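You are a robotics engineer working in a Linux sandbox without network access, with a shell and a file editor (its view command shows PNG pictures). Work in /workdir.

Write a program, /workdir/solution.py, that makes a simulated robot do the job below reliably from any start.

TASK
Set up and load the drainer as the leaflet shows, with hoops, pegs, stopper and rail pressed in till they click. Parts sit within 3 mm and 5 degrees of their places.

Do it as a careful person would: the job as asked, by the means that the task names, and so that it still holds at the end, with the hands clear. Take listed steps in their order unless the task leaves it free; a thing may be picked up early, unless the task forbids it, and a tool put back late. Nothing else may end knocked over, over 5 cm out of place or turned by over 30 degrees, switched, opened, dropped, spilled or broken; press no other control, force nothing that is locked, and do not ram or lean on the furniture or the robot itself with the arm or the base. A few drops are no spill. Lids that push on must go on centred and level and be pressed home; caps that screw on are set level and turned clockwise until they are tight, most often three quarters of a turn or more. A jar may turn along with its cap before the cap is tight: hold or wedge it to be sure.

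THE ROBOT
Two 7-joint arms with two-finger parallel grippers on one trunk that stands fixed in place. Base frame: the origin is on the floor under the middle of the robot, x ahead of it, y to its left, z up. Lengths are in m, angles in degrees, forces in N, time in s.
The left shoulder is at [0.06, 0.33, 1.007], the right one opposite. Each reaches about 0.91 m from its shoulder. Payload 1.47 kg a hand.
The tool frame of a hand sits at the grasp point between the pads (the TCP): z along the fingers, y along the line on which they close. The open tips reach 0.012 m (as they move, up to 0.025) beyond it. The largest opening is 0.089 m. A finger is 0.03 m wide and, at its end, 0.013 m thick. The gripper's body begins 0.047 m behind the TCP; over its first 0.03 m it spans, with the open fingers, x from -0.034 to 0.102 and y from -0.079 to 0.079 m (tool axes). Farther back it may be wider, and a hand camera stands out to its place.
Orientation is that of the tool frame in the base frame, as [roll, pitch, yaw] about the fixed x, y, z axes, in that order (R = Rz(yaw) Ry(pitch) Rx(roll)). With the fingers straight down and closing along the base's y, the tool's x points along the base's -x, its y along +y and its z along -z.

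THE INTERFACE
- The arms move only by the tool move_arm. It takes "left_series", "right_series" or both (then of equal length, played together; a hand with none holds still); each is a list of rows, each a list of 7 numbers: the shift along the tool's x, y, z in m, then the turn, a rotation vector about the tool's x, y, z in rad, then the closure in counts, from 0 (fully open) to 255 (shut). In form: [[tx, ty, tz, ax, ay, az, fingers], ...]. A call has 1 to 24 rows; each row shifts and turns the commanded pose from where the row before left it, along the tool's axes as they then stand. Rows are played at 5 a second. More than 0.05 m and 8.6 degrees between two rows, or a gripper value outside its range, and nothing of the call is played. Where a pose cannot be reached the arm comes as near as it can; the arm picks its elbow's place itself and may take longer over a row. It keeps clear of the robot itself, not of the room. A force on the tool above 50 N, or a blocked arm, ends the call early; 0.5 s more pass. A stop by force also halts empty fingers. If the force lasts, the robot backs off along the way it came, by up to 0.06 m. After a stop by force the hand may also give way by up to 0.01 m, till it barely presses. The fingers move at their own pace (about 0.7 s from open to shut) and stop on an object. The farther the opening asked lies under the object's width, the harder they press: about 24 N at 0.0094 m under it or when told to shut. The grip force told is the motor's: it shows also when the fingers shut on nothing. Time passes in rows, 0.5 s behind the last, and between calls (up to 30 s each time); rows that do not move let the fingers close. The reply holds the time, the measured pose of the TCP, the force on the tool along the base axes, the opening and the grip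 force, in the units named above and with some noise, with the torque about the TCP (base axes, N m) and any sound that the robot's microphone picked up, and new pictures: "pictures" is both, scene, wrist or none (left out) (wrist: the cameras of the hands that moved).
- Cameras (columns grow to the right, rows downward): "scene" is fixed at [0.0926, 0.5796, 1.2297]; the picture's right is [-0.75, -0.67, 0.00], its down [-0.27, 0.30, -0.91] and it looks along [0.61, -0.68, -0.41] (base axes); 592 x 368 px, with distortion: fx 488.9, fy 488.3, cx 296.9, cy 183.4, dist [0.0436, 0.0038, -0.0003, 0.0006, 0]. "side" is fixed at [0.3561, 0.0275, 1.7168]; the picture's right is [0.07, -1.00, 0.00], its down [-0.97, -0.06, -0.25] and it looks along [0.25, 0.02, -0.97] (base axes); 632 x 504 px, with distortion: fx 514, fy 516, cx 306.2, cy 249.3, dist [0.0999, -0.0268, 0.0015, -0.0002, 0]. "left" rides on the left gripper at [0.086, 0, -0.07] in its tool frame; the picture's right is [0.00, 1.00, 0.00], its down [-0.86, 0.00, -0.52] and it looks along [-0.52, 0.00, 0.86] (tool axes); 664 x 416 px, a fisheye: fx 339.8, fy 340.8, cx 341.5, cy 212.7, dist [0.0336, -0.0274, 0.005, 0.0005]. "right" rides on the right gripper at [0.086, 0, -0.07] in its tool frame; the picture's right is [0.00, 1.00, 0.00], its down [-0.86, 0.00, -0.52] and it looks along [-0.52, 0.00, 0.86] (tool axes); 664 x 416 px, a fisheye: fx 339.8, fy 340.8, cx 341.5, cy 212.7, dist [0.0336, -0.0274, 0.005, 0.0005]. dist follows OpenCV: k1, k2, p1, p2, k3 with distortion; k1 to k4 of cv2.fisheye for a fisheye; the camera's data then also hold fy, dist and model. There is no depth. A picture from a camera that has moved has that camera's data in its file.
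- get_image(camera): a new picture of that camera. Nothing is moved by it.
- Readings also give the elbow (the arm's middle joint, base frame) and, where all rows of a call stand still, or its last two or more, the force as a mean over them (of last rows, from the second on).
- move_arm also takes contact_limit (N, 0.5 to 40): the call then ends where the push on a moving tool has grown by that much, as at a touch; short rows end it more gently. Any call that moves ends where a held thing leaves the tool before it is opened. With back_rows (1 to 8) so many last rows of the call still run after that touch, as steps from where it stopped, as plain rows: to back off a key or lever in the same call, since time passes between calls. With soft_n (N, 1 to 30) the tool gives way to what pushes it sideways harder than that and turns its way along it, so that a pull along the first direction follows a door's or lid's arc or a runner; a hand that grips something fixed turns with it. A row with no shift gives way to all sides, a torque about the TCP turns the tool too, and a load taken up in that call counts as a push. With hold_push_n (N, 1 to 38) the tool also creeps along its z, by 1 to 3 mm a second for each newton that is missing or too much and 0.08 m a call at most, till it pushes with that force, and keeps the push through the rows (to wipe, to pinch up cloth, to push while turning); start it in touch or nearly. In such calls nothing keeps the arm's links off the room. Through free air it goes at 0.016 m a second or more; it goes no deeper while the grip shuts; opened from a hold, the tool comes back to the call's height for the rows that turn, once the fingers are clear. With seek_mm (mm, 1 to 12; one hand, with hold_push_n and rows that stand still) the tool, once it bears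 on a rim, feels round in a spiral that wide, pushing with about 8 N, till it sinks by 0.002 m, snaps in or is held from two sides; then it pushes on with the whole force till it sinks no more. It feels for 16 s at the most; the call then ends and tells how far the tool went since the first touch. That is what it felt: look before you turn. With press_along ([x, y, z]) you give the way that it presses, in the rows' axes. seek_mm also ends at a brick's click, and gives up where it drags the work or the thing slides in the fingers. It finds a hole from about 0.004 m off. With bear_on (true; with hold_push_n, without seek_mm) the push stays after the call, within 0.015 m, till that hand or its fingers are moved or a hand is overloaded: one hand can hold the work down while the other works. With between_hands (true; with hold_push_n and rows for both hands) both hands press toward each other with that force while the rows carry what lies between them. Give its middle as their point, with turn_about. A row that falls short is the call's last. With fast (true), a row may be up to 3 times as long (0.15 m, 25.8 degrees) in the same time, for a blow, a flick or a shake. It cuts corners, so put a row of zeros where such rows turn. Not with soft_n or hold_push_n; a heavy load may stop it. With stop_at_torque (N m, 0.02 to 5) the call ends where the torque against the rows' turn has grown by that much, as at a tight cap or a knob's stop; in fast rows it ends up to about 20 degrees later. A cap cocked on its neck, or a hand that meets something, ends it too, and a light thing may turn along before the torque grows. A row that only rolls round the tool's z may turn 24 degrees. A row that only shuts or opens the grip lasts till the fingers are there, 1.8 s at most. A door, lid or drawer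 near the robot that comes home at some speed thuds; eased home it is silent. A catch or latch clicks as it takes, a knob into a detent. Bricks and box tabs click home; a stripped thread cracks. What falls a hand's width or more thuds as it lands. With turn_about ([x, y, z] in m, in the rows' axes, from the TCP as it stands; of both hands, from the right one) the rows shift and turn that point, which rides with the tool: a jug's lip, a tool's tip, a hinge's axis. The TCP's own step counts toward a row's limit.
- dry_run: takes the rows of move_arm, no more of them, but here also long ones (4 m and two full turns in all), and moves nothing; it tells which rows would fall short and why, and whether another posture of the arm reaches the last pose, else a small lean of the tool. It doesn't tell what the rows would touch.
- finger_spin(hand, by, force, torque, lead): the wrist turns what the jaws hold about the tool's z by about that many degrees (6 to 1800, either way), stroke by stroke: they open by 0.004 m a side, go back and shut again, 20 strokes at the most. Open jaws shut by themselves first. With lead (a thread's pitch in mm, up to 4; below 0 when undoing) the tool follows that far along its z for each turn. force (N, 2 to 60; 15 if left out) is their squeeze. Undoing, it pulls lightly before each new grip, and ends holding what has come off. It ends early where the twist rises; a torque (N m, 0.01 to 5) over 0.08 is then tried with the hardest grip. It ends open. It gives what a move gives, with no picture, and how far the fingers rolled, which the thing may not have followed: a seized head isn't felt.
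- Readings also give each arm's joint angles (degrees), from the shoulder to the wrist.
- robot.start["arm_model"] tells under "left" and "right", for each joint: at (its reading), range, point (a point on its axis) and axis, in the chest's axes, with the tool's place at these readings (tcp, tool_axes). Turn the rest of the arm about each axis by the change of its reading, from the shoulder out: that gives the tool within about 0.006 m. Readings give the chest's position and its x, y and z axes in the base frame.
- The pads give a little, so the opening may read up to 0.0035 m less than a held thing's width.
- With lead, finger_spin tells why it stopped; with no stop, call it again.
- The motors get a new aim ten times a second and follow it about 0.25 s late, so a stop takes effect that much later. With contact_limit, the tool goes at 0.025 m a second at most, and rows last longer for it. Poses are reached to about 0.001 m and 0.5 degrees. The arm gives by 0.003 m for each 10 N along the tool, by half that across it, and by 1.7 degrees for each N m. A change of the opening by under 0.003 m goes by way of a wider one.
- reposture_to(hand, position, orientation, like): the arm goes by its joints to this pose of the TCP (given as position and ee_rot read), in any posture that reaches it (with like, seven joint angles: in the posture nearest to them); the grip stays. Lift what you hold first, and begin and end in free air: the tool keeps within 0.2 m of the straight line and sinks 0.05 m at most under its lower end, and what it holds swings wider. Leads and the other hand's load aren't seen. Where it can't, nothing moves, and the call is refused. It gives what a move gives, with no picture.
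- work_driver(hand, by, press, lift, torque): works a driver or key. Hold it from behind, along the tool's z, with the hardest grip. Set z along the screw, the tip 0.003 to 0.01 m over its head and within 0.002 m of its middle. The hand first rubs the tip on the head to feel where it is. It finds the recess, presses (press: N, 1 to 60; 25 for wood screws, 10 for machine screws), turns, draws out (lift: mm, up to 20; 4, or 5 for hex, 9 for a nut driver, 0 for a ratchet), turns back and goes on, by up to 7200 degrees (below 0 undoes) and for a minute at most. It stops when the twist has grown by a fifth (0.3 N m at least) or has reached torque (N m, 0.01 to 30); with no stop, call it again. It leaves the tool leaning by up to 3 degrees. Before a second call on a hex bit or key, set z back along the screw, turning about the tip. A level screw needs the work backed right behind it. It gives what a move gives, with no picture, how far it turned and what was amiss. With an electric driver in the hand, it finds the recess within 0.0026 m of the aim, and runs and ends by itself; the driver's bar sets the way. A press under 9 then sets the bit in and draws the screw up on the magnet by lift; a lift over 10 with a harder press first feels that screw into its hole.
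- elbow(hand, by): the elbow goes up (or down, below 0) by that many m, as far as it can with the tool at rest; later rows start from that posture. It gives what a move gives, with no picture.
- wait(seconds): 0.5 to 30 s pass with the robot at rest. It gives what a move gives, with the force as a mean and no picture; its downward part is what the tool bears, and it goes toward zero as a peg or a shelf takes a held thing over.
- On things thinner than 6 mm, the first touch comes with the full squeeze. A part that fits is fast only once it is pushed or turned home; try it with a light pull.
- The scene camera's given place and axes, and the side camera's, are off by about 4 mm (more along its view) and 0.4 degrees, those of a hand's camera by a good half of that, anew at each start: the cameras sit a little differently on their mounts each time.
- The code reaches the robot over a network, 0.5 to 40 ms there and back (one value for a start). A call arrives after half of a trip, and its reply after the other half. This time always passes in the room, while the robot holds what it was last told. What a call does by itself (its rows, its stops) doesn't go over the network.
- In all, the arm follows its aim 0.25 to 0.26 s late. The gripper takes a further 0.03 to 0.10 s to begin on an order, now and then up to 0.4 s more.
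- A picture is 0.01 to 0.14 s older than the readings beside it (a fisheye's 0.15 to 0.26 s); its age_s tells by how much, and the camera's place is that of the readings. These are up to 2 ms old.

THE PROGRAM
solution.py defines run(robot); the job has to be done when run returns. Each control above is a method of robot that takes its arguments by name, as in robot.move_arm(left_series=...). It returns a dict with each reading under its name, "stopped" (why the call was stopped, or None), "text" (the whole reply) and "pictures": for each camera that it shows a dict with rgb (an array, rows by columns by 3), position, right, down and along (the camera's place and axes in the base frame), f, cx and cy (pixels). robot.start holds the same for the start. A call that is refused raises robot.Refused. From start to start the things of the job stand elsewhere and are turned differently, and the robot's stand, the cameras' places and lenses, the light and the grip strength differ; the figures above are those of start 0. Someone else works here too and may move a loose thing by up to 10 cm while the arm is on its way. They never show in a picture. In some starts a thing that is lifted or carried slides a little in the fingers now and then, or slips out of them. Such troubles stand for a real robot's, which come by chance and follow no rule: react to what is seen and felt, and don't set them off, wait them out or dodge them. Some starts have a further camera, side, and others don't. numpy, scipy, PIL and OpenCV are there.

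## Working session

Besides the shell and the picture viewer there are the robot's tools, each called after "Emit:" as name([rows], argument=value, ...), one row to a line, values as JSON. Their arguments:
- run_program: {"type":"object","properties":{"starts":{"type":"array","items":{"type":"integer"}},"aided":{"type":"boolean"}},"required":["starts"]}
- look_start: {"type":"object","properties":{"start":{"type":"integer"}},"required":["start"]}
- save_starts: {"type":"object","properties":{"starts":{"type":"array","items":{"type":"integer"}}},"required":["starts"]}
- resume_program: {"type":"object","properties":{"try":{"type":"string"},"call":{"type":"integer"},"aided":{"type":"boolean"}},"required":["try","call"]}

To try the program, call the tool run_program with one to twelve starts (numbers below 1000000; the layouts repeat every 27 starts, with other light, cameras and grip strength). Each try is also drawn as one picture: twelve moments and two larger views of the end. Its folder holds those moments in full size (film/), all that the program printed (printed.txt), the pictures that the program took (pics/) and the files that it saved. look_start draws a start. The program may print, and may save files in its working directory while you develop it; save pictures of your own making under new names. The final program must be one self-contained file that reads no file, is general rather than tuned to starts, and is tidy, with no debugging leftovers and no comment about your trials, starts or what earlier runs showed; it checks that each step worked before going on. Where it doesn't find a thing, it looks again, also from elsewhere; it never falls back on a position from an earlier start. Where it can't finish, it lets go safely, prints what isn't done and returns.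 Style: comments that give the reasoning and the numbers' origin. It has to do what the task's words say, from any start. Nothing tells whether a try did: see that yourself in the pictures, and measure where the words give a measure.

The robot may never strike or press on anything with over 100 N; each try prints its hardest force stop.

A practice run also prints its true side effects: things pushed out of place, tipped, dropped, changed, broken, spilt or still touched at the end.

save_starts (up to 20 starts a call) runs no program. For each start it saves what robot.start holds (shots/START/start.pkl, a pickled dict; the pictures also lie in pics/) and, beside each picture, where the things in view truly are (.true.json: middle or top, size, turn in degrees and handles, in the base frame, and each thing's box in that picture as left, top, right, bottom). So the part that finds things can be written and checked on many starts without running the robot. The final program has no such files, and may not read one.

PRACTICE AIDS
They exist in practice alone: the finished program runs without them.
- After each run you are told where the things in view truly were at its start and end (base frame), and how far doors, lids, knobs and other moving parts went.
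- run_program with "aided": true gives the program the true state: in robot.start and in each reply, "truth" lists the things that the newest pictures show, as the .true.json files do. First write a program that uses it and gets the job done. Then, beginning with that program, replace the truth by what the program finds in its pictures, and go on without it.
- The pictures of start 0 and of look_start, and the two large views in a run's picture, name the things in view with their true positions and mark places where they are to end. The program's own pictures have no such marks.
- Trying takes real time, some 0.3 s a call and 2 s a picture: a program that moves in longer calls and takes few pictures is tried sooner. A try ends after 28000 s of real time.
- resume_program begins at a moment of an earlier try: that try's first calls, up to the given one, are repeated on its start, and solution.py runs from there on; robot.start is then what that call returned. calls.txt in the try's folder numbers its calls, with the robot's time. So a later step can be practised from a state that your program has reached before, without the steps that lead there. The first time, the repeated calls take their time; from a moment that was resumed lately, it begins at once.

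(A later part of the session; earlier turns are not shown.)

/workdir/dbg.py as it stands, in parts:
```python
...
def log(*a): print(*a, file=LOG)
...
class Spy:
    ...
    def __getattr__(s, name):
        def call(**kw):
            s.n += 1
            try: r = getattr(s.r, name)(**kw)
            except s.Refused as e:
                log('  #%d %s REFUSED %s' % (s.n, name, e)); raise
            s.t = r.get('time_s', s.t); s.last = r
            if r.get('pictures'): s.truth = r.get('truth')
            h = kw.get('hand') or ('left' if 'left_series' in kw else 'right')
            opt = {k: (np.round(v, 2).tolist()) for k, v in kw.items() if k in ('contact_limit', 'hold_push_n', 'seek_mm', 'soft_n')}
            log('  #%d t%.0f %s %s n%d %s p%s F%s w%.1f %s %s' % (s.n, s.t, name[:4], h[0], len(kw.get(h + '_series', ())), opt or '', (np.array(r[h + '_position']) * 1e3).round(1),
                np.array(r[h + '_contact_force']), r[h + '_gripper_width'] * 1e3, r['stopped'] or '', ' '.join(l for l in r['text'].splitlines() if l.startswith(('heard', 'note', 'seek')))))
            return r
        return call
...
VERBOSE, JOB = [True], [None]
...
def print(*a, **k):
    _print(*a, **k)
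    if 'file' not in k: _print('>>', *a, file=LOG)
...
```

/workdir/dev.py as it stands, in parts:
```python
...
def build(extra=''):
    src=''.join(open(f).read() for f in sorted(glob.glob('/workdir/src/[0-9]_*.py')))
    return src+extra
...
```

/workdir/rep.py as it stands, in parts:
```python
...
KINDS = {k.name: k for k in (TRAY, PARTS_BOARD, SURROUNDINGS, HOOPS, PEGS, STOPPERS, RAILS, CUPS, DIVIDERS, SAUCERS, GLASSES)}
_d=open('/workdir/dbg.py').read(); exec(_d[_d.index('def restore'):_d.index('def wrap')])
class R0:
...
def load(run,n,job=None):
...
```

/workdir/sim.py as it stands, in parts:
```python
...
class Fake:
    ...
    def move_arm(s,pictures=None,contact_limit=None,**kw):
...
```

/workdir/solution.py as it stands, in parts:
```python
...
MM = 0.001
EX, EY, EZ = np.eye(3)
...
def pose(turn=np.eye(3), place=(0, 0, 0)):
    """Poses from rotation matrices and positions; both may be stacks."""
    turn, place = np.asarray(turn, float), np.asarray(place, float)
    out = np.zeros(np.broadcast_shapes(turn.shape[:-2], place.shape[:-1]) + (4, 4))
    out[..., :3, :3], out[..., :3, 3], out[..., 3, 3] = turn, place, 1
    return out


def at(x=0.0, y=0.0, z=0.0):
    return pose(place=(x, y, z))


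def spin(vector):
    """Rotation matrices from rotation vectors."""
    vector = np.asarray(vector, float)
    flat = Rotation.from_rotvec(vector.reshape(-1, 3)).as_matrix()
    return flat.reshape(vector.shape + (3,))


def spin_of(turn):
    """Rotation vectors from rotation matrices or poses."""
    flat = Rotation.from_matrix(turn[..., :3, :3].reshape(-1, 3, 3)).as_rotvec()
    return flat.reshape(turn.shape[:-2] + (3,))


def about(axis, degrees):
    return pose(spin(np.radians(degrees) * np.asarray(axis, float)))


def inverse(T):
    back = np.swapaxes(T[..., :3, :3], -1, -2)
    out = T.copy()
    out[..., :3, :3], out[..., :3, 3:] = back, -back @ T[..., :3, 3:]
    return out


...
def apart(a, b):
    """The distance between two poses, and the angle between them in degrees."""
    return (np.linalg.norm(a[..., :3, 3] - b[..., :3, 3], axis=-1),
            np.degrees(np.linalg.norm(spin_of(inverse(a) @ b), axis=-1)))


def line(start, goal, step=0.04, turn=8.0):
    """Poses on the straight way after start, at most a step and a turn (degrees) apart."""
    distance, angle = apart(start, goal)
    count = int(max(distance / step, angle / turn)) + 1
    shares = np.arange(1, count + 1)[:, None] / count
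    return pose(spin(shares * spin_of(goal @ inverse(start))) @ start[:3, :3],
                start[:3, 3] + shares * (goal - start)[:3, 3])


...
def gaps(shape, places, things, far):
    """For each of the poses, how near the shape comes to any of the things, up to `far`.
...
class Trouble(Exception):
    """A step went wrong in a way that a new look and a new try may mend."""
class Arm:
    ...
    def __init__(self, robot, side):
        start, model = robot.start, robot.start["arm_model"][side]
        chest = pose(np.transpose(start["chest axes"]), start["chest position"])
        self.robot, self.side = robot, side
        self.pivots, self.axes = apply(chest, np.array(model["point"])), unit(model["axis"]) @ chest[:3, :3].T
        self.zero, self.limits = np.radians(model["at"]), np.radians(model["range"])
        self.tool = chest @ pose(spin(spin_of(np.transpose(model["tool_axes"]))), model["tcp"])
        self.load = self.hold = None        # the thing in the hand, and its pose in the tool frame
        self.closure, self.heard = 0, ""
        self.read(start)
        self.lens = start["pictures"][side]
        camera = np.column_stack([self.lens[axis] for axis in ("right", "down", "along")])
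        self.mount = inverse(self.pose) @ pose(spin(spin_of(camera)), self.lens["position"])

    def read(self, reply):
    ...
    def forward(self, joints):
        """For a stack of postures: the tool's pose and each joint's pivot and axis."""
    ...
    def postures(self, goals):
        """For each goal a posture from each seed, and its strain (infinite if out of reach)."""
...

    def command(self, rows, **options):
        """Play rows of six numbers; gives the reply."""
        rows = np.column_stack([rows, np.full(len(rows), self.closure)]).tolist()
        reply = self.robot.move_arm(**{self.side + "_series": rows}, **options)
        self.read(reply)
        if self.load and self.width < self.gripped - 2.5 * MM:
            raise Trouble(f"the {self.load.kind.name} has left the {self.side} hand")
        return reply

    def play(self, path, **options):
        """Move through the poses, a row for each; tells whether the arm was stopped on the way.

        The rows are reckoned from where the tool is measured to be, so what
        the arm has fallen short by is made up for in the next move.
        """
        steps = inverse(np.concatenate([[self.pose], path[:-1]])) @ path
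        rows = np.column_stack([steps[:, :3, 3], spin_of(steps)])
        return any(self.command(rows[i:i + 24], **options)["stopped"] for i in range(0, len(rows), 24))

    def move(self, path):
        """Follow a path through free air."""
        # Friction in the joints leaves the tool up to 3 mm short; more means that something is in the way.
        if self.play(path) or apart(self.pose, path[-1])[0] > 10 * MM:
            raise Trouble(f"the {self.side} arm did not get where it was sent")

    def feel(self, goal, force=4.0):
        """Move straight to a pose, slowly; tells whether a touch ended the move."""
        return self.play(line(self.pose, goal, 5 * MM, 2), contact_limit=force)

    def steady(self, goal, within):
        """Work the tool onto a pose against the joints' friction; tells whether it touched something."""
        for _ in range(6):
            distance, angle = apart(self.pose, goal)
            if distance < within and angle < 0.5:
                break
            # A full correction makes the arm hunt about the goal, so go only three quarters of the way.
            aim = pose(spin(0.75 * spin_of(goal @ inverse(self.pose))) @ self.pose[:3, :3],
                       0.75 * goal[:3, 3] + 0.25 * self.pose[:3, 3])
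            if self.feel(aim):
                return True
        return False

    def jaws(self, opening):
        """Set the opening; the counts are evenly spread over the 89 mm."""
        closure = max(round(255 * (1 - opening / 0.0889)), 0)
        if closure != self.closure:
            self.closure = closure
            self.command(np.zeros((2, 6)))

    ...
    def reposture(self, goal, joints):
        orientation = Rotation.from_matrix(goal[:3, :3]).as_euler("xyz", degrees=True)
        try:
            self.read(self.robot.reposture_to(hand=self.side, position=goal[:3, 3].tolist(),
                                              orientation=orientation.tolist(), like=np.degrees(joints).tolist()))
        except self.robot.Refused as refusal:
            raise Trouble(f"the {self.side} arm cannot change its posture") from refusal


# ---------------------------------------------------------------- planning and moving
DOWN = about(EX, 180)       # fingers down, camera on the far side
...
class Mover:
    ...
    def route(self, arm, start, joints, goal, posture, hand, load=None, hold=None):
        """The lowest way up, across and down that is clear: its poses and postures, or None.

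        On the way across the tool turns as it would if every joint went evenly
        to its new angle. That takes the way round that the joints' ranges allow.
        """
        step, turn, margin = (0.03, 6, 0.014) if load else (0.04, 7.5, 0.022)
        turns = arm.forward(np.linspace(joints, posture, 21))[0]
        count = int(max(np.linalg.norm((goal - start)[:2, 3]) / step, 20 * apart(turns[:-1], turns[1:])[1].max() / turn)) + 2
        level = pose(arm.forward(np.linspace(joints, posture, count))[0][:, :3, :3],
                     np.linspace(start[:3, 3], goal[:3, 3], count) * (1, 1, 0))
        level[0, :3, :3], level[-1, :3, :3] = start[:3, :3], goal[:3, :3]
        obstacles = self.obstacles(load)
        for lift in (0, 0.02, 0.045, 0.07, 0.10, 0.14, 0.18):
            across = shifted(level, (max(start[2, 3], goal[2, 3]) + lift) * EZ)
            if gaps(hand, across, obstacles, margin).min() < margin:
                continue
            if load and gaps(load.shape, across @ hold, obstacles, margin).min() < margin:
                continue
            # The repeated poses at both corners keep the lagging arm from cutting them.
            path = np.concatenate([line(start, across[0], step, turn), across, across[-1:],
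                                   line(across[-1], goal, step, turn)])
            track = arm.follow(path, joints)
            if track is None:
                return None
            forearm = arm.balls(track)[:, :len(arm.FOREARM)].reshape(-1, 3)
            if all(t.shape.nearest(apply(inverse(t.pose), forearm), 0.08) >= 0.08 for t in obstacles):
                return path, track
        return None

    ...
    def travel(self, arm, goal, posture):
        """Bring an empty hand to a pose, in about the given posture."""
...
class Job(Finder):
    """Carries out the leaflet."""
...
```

```bash
cd /workdir && cat > e9.py <<'EOF'

def run(robot):
    j=Job(robot); L,R=j.arms
    T=at(0.70,0.03,0.83)@about(EY,-10)@DOWN
    P,S=L.postures(T); j.travel(L,T,P[np.argmin(S)]); L.jaws(0)
    def call(tag,shifts,**o):
        rows=[list(T[:3,:3].T@np.array(s)*MM)+[0,0,0,255] for s in shifts]
        r=robot.move_arm(left_series=rows,**o); L.read(r)
        print(tag,'t',r['time_s'],(L.pose[:3,3]*1e3).round(1),r['left_contact_force'],r['stopped'] if tag[0] in 'sc' else bool(r['stopped']), [l for l in r['text'].splitlines() if not l.startswith(('left','right','chest','time','stopped'))])
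    call('down',[(0,0,-4)]*9)
    call('c1.5',[(0,0,-1)]*20,contact_limit=1.5)
    for k in range(3): call('push',[(0,0,-1)]+[(0,0,0)]*4)
    call('up',[(0,0,6)]+[(0,0,0)]*2)
    call('d1',[(0,0,-1)]*10,contact_limit=1)
    down=(-T[2,:3]).tolist()
    call('seek3',[(0,0,0)]*5,hold_push_n=3,seek_mm=2,press_along=down)
    call('mean',[(0,0,0)]*5)
    call('up',[(0,0,6)]+[(0,0,0)]*2)
    for k in range(4): call('free',[(0,0,3),(0,0,1),(0,1,-1),(1,0,-1),(0,-1,-1),(-1,0,-1)]*4,contact_limit=(0.5,1,1.5,2)[k])
EOF
python3 -c "import dev; open('solution.py','w').write(dev.build(open('e9.py').read()))"
```

```text
(no output)
```

Emit:
run_program(starts=[0], aided=true)

```text
start 0: the program crashed; ended at 7 s after 2 calls; force stops 0; side effects: none; picture: runs/015_start0/film.png
truly, at the start (base frame, m): drainer base middle [0.701, -0.005, 0.767], turned -90.0 degrees; hooked cutlery cup middle [0.711, -0.283, 0.796], turned 17.0 degrees; cup divider middle [0.593, -0.141, 0.756], turned 25.0 degrees; saucer middle [0.716, 0.191, 0.813], turned -90.0 degrees; saucer middle [0.716, 0.256, 0.813], turned -90.0 degrees; amber tea glass middle [0.571, 0.185, 0.788], turned -90.0 degrees; amber tea glass middle [0.571, 0.275, 0.788], turned -90.0 degrees; saucer hoop middle [0.561, 0.105, 0.791], turned -90.0 degrees; saucer hoop middle [0.561, 0.06, 0.791], turned -90.0 degrees; saucer hoop middle [0.561, 0.015, 0.791], turned -90.0 degrees; orange peg middle [0.561, -0.035, 0.781], turned -90.0 degrees; orange peg middle [0.561, -0.08, 0.781], turned -90.0 degrees; black drain stopper middle [0.607, -0.322, 0.764], turned 60.0 degrees; steel rail middle [0.711, -0.19, 0.812], turned -90.0 degrees
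truly, at the end (base frame, m): drainer base middle [0.701, -0.005, 0.767], turned -90.0 degrees; hooked cutlery cup middle [0.711, -0.283, 0.796], turned 17.0 degrees; cup divider middle [0.593, -0.141, 0.756], turned 25.0 degrees; saucer middle [0.716, 0.191, 0.813], turned -90.0 degrees; saucer middle [0.716, 0.256, 0.813], turned -90.0 degrees; amber tea glass middle [0.571, 0.185, 0.788], turned -90.0 degrees; amber tea glass middle [0.571, 0.275, 0.788], turned -90.0 degrees; saucer hoop middle [0.561, 0.105, 0.791], turned -90.0 degrees; saucer hoop middle [0.561, 0.06, 0.791], turned -90.0 degrees; saucer hoop middle [0.561, 0.015, 0.791], turned -90.0 degrees; orange peg middle [0.561, -0.035, 0.781], turned -90.0 degrees; orange peg middle [0.561, -0.08, 0.781], turned -90.0 degrees; black drain stopper middle [0.607, -0.322, 0.764], turned 60.0 degrees; steel rail middle [0.711, -0.19, 0.812], turned -90.0 degrees; brown parts board middle [0.656, -0.005, 0.778], turned -90.0 degrees
Traceback (most recent call last):
  File "solution.py", line 1629, in run
    P,S=L.postures(T); j.travel(L,T,P[np.argmin(S)]); L.jaws(0)
                       ~~~~~~~~^^^^^^^^^^^^^^^^^^^^^
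  File "solution.py", line 1045, in travel
    raise Trouble(f"the {arm.side} arm finds no way")
<run_path>.Trouble: the left arm finds no way
```

```bash
cd /workdir && cat > ed.py <<'EOF'
def sub(p,old,new):
    p='/workdir/src/'+[f for f in __import__('os').listdir('/workdir/src') if f.startswith(str(p))][0] if isinstance(p,int) else p
    s=open(p).read(); assert s.count(old)==1,(s.count(old),old); open(p,'w').write(s.replace(old,new))
def span(p,start,end,new):
    p='/workdir/src/'+[f for f in __import__('os').listdir('/workdir/src') if f.startswith(str(p))][0] if isinstance(p,int) else p
    s=open(p).read(); assert s.count(start)==1,(s.count(start),start); i=s.index(start); k=s.index(end,i+1) if end else len(s); open(p,'w').write(s[:i]+new+s[k:])
EOF
python3 - <<'EOF'
from ed import *
sub(4,'''        self.read(start)
''','''        self.read(start)
        self.aim = self.pose                # the commanded pose, which the rows shift and turn
''')
span(4,'    def command(self','    def jaws(','''    def command(self, rows, **options):
        """Play rows of six numbers; tells whether the arm was stopped."""
        reply = self.robot.move_arm(**{self.side + "_series": [[*row, self.closure] for row in rows.tolist()]}, **options)
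        self.read(reply)
        self.aim = functools.reduce(np.matmul, pose(spin(rows[:, 3:]), rows[:, :3]), self.aim)
        if reply["stopped"] or "hold_push_n" in options or apart(self.aim, self.pose)[0] > 5 * MM:
            self.aim = self.pose
        if self.load and self.has_lost_it():
            raise Trouble(f"the {self.load.kind.name} has left the {self.side} hand")
        return bool(reply["stopped"])

    def has_lost_it(self):
        return self.width < self.gripped - min(5 * MM, self.gripped / 2)

    def play(self, path, **options):
        """Move through the poses, a row for each; tells whether the arm was stopped on the way."""
        steps = inverse(np.concatenate([[self.aim], path[:-1]])) @ path
        rows = np.column_stack([steps[:, :3, 3], spin_of(steps)])
        return any(self.command(rows[i:i + 24], **options) for i in range(0, len(rows), 24))

    def move(self, path):
        """Follow a path through free air."""
        # Friction in the joints leaves the tool up to 3 mm short; more means that something is in the way.
        if self.play(path) or apart(self.pose, path[-1])[0] > 10 * MM:
            raise Trouble(f"the {self.side} arm did not get where it was sent")

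    def feel(self, goal, force=3.0):
        """Move straight to a pose, slowly; tells whether a touch ended the move."""
        return self.play(line(self.aim, goal, 5 * MM, 2), contact_limit=force)

    def steady(self, goal, within):
        """Work the tool onto a pose; tells whether it touched something.

        The joints stick and slip, which scatters the tool by about 0.5 mm round
        its aim. Making up for all of a miss would add to that, so only half is.
        """
        for _ in range(6):
            miss = (goal - self.pose)[:3, 3] * (1, 1, 0.5)
            if np.linalg.norm(miss) < within and apart(self.pose, goal)[1] < 0.4:
                break
            self.aim = between(self.aim, self.pose, 0.5)
            if self.feel(goal):
                return True
        return False

''')
sub(4,'''            raise Trouble(f"the {self.side} arm cannot change its posture") from refusal
''','''            raise Trouble(f"the {self.side} arm cannot change its posture") from refusal
        self.aim = goal if apart(goal, self.pose)[0] < 5 * MM else self.pose
''')
span(1,'def line(start','\n\n# -----','''def between(start, goal, shares):
    """The poses at the given shares of the straight way from start to goal."""
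    shares = np.asarray(shares)[..., None]
    return pose(spin(shares * spin_of(goal @ inverse(start))) @ start[:3, :3],
                start[:3, 3] + shares * (goal - start)[:3, 3])


def line(start, goal, step=0.04, turn=8.0):
    """Poses on the straight way after start, at most a step and a turn (degrees) apart."""
    distance, angle = apart(start, goal)
    count = int(max(distance / step, angle / turn)) + 1
    return between(start, goal, np.arange(1, count + 1) / count)
''')
span(5,'        turns = arm.forward(np.linspace(joints, posture, 21))[0]','            if gaps(hand, across','''        turns = arm.forward(np.linspace(joints, posture, 21))[0]
        count = int(max(apart(start, goal)[0] / step, 20 * apart(turns[:-1], turns[1:])[1].max() / turn)) + 2
        direct = pose(arm.forward(np.linspace(joints, posture, count))[0][:, :3, :3],
                      np.linspace(start[:3, 3], goal[:3, 3], count))
        direct[0], direct[-1] = start, goal
        obstacles = self.obstacles(load)
        for lift in (0, 0.02, 0.04, 0.06, 0.08, 0.10, 0.125, 0.15, 0.18, 0.22, 0.26):
            across = direct.copy()
            across[:, 2, 3] = np.maximum(direct[:, 2, 3], direct[:, 2, 3].min() + lift)
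''')
sub('/workdir/dbg.py',"""            log('  #%d t%.0f %s %s n%d %s p%s F%s w%.1f %s %s' % (s.n, s.t, name[:4], h[0], len(kw.get(h + '_series', ())), opt or '', (np.array(r[h + '_position']) * 1e3).round(1),
                np.array(r[h + '_contact_force']), r[h + '_gripper_width'] * 1e3, r['stopped'] or '', ' '.join(l for l in r['text'].splitlines() if l.startswith(('heard', 'note', 'seek')))))
""","""            e = ''
            if name == 'move_arm' and not r['stopped']:
                rows = np.array(kw[h + '_series']); A = functools.reduce(np.matmul, pose(spin(rows[:, 3:6]), rows[:, :3]), JOB[0].arms[h == 'right'].aim)
                e = 'e%s' % ((r[h + '_position'] - A[:3, 3]) * 1e3).round(1)
            stop = r['stopped'] or ''
            if 'changed by as much' in stop: stop = 'TOUCH' + stop.split()[3]
            log('  #%d t%.0f %s n%d %s p%s %s F%s w%.1f %s %s' % (s.n, s.t, h[0] + ('' if name == 'move_arm' else ' ' + name), len(kw.get(h + '_series', ())), ' '.join(k[0] + str(v) for k, v in opt.items()), (np.array(r[h + '_position']) * 1e3).round(1), e,
                np.array(r[h + '_contact_force']).round().astype(int), r[h + '_gripper_width'] * 1e3, stop[:110], ' '.join(l for l in r['text'].splitlines() if l.startswith(('heard', 'note', 'seek')))))
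""")
EOF
python3 -c "import dev; open('solution.py','w').write(dev.build(open('e9.py').read()))"
```

```text
(no output)
```

Emit:
run_program(starts=[0], aided=true)

```text
start 0: the program ran to its end; ended at 51 s after 17 calls; force stops 0; side effects: drainer base is still touched; picture: runs/016_start0/film.png
truly, at the start (base frame, m): drainer base middle [0.701, -0.005, 0.767], turned -90.0 degrees; hooked cutlery cup middle [0.711, -0.283, 0.796], turned 17.0 degrees; cup divider middle [0.593, -0.141, 0.756], turned 25.0 degrees; saucer middle [0.716, 0.191, 0.813], turned -90.0 degrees; saucer middle [0.716, 0.256, 0.813], turned -90.0 degrees; amber tea glass middle [0.571, 0.185, 0.788], turned -90.0 degrees; amber tea glass middle [0.571, 0.275, 0.788], turned -90.0 degrees; saucer hoop middle [0.561, 0.105, 0.791], turned -90.0 degrees; saucer hoop middle [0.561, 0.06, 0.791], turned -90.0 degrees; saucer hoop middle [0.561, 0.015, 0.791], turned -90.0 degrees; orange peg middle [0.561, -0.035, 0.781], turned -90.0 degrees; orange peg middle [0.561, -0.08, 0.781], turned -90.0 degrees; black drain stopper middle [0.607, -0.322, 0.764], turned 60.0 degrees; steel rail middle [0.711, -0.19, 0.812], turned -90.0 degrees
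truly, at the end (base frame, m): drainer base middle [0.701, -0.005, 0.767], turned -90.0 degrees; hooked cutlery cup middle [0.711, -0.283, 0.796], turned 17.0 degrees; cup divider middle [0.593, -0.141, 0.756], turned 25.0 degrees; saucer middle [0.716, 0.191, 0.813], turned -90.0 degrees; saucer middle [0.716, 0.256, 0.813], turned -90.0 degrees; amber tea glass middle [0.571, 0.185, 0.788], turned -90.0 degrees; amber tea glass middle [0.571, 0.275, 0.788], turned -90.0 degrees; saucer hoop middle [0.561, 0.105, 0.791], turned -90.0 degrees; saucer hoop middle [0.561, 0.06, 0.791], turned -90.0 degrees; saucer hoop middle [0.561, 0.015, 0.791], turned -90.0 degrees; orange peg middle [0.561, -0.035, 0.781], turned -90.0 degrees; orange peg middle [0.561, -0.08, 0.781], turned -90.0 degrees; black drain stopper middle [0.607, -0.322, 0.764], turned 60.0 degrees; steel rail middle [0.711, -0.19, 0.812], turned -90.0 degrees; brown parts board middle [0.656, -0.005, 0.778], turned -90.0 degrees; drainer leaflet middle [0.899, -0.005, 0.873], turned -90.0 degrees
down t 11.7 [700.2  30.5 797.6] [-0.4, 0.6, 4.1] False []
c1.5 t 12.8 [700.2  30.5 798.1] [0.7, -0.2, 1.8] stopped in row 3 (left hand): the force on the tool changed by as much as was asked; the commanded pose now lies on the row's line, as far along as the tool got []
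push t 14.3 [700.2  30.5 797.8] [-0.4, 0.1, 4.6] False []
push t 15.9 [700.2  30.5 797.5] [-1.6, 0.3, 5.0] False []
push t 17.4 [700.3  30.5 797.4] [-1.6, 0.8, 4.4] False []
up t 18.5 [700.2  30.3 799.6] [-0.3, -0.4, -0.5] False []
d1 t 19.8 [699.9  30.2 798.5] [0.4, 0.0, 0.3] True []
seek3 t 38.1 [696.1  23.4 786.4] [0.9, -1.9, 0.9] stopped in row 5 (left hand): it sank and bears again, or is held from two sides; the commanded pose is now the measured one ['the left tool went since the first touch: [-0.0039, -0.007, -0.0117]']
mean t 39.6 [696.1  23.3 786.4] [-0.7, -0.3, 0.7] False []
up t 40.7 [695.9  23.7 792. ] [-0.9, -0.9, -1.1] False []
free t 42.2 [697.5  24.7 795.4] [-0.3, -0.7, 0.4] True []
free t 43.1 [697.3  24.8 795.6] [-0.4, -0.5, 0.2] True []
free t 45.3 [697.3  24.9 795.9] [0.2, 0.1, 0.3] True []
free t 50.6 [696.9  25.6 796.8] [0.5, 0.1, 0.7] False []
```

```bash
cd /workdir && cat > e9.py <<'EOF'

def run(robot):
    j=Job(robot); L,R=j.arms
    T=at(0.70,-0.055,0.83)@about(EY,-20)@DOWN
    P,S=L.postures(T); j.travel(L,T,P[np.argmin(S)]); L.jaws(0)
    def call(tag,shifts,**o):
        rows=[list(T[:3,:3].T@np.array(s)*MM)+[0,0,0,255] for s in shifts]
        r=robot.move_arm(left_series=rows,**o); L.read(r)
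        print(tag,'t',r['time_s'],(L.pose[:3,3]*1e3).round(1),r['left_contact_force'],(r['stopped'] or '')[:70], [l for l in r['text'].splitlines() if not l.startswith(('left','right','chest','time','stopped'))])
    down=(-T[2,:3]).tolist()
    call('down',[(0,0,-3)]*20,contact_limit=3)
    for h in (2,4):
        call('seek',[(0,0,0)]*5,hold_push_n=h,seek_mm=1.5,press_along=down)
        call('mean',[(0,0,0)]*5)
        call('up',[(0,0,5)]+[(0,0,0)]*2)
        call('down',[(0,0,-1)]*20,contact_limit=2.5)
    call('hold',[(0.5,0,0),(0,0.5,0),(-0.5,0,0),(0,-0.5,0)]*3+[(0,0,0)]*3,hold_push_n=2.5,press_along=down)
    call('up',[(0,0,15)]+[(0,0,0)]*2)
EOF
python3 -c "import dev; open('solution.py','w').write(dev.build(open('e9.py').read()))"
```

```text
(no output)
```

Emit:
run_program(starts=[0], aided=true)

```text
start 0: the program ran to its end; ended at 51 s after 14 calls; force stops 0; side effects: none; picture: runs/017_start0/film.png
truly, at the start (base frame, m): drainer base middle [0.701, -0.005, 0.767], turned -90.0 degrees; hooked cutlery cup middle [0.711, -0.283, 0.796], turned 17.0 degrees; cup divider middle [0.593, -0.141, 0.756], turned 25.0 degrees; saucer middle [0.716, 0.191, 0.813], turned -90.0 degrees; saucer middle [0.716, 0.256, 0.813], turned -90.0 degrees; amber tea glass middle [0.571, 0.185, 0.788], turned -90.0 degrees; amber tea glass middle [0.571, 0.275, 0.788], turned -90.0 degrees; saucer hoop middle [0.561, 0.105, 0.791], turned -90.0 degrees; saucer hoop middle [0.561, 0.06, 0.791], turned -90.0 degrees; saucer hoop middle [0.561, 0.015, 0.791], turned -90.0 degrees; orange peg middle [0.561, -0.035, 0.781], turned -90.0 degrees; orange peg middle [0.561, -0.08, 0.781], turned -90.0 degrees; black drain stopper middle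 [0.607, -0.322, 0.764], turned 60.0 degrees; steel rail middle [0.711, -0.19, 0.812], turned -90.0 degrees
truly, at the end (base frame, m): drainer base middle [0.701, -0.005, 0.767], turned -90.0 degrees; hooked cutlery cup middle [0.711, -0.283, 0.796], turned 17.0 degrees; cup divider middle [0.593, -0.141, 0.756], turned 25.0 degrees; saucer middle [0.716, 0.191, 0.813], turned -90.0 degrees; saucer middle [0.716, 0.256, 0.813], turned -90.0 degrees; amber tea glass middle [0.571, 0.185, 0.788], turned -90.0 degrees; amber tea glass middle [0.571, 0.275, 0.788], turned -90.0 degrees; saucer hoop middle [0.561, 0.105, 0.791], turned -90.0 degrees; saucer hoop middle [0.561, 0.06, 0.791], turned -90.0 degrees; saucer hoop middle [0.561, 0.015, 0.791], turned -90.0 degrees; orange peg middle [0.561, -0.035, 0.781], turned -90.0 degrees; orange peg middle [0.561, -0.08, 0.781], turned -90.0 degrees; black drain stopper middle [0.607, -0.322, 0.764], turned 60.0 degrees; steel rail middle [0.711, -0.19, 0.812], turned -90.0 degrees; brown parts board middle [0.656, -0.005, 0.778], turned -90.0 degrees; drainer leaflet middle [0.899, -0.005, 0.873], turned -90.0 degrees
down t 13.1 [699.9 -54.5 787.9] [0.8, 0.5, 0.2] stopped in row 16 (left hand): the force on the tool changed by as muc []
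seek t 19.8 [702.1 -53.9 787.8] [1.3, -0.9, 2.3] stopped in row 5 (left hand): it sank and bears again, or is held from ['the left tool went since the first touch: [0.0021, 0.0009, 0.0]']
mean t 21.3 [702.5 -52.9 788. ] [0.5, 0.3, -0.6]  []
up t 22.4 [702.3 -53.  793.1] [-0.2, 0.1, -0.2]  []
down t 24.8 [702.7 -53.1 788. ] [-0.1, 0.2, 0.3] stopped in row 9 (left hand): the force on the tool changed by as much []
seek t 41.9 [702.4 -51.1 787.9] [-1.5, 3.1, 4.6]  ['the left tool went since the first touch: [-0.0004, 0.002, 0.0]']
mean t 43.4 [702.4 -51.1 787.9] [-0.6, 2.8, 4.6]  []
up t 44.5 [702.1 -52.3 791.3] [0.1, 0.4, 0.3]  []
down t 46.7 [702.1 -52.8 787.9] [0.3, 0.1, 0.6] stopped in row 8 (left hand): the force on the tool changed by as much []
hold t 50.2 [701.9 -52.5 787.9] [0.6, -0.4, 2.7]  []
up t 51.3 [701.9 -52.  801.9] [0.6, -0.6, 0.9]  []
```

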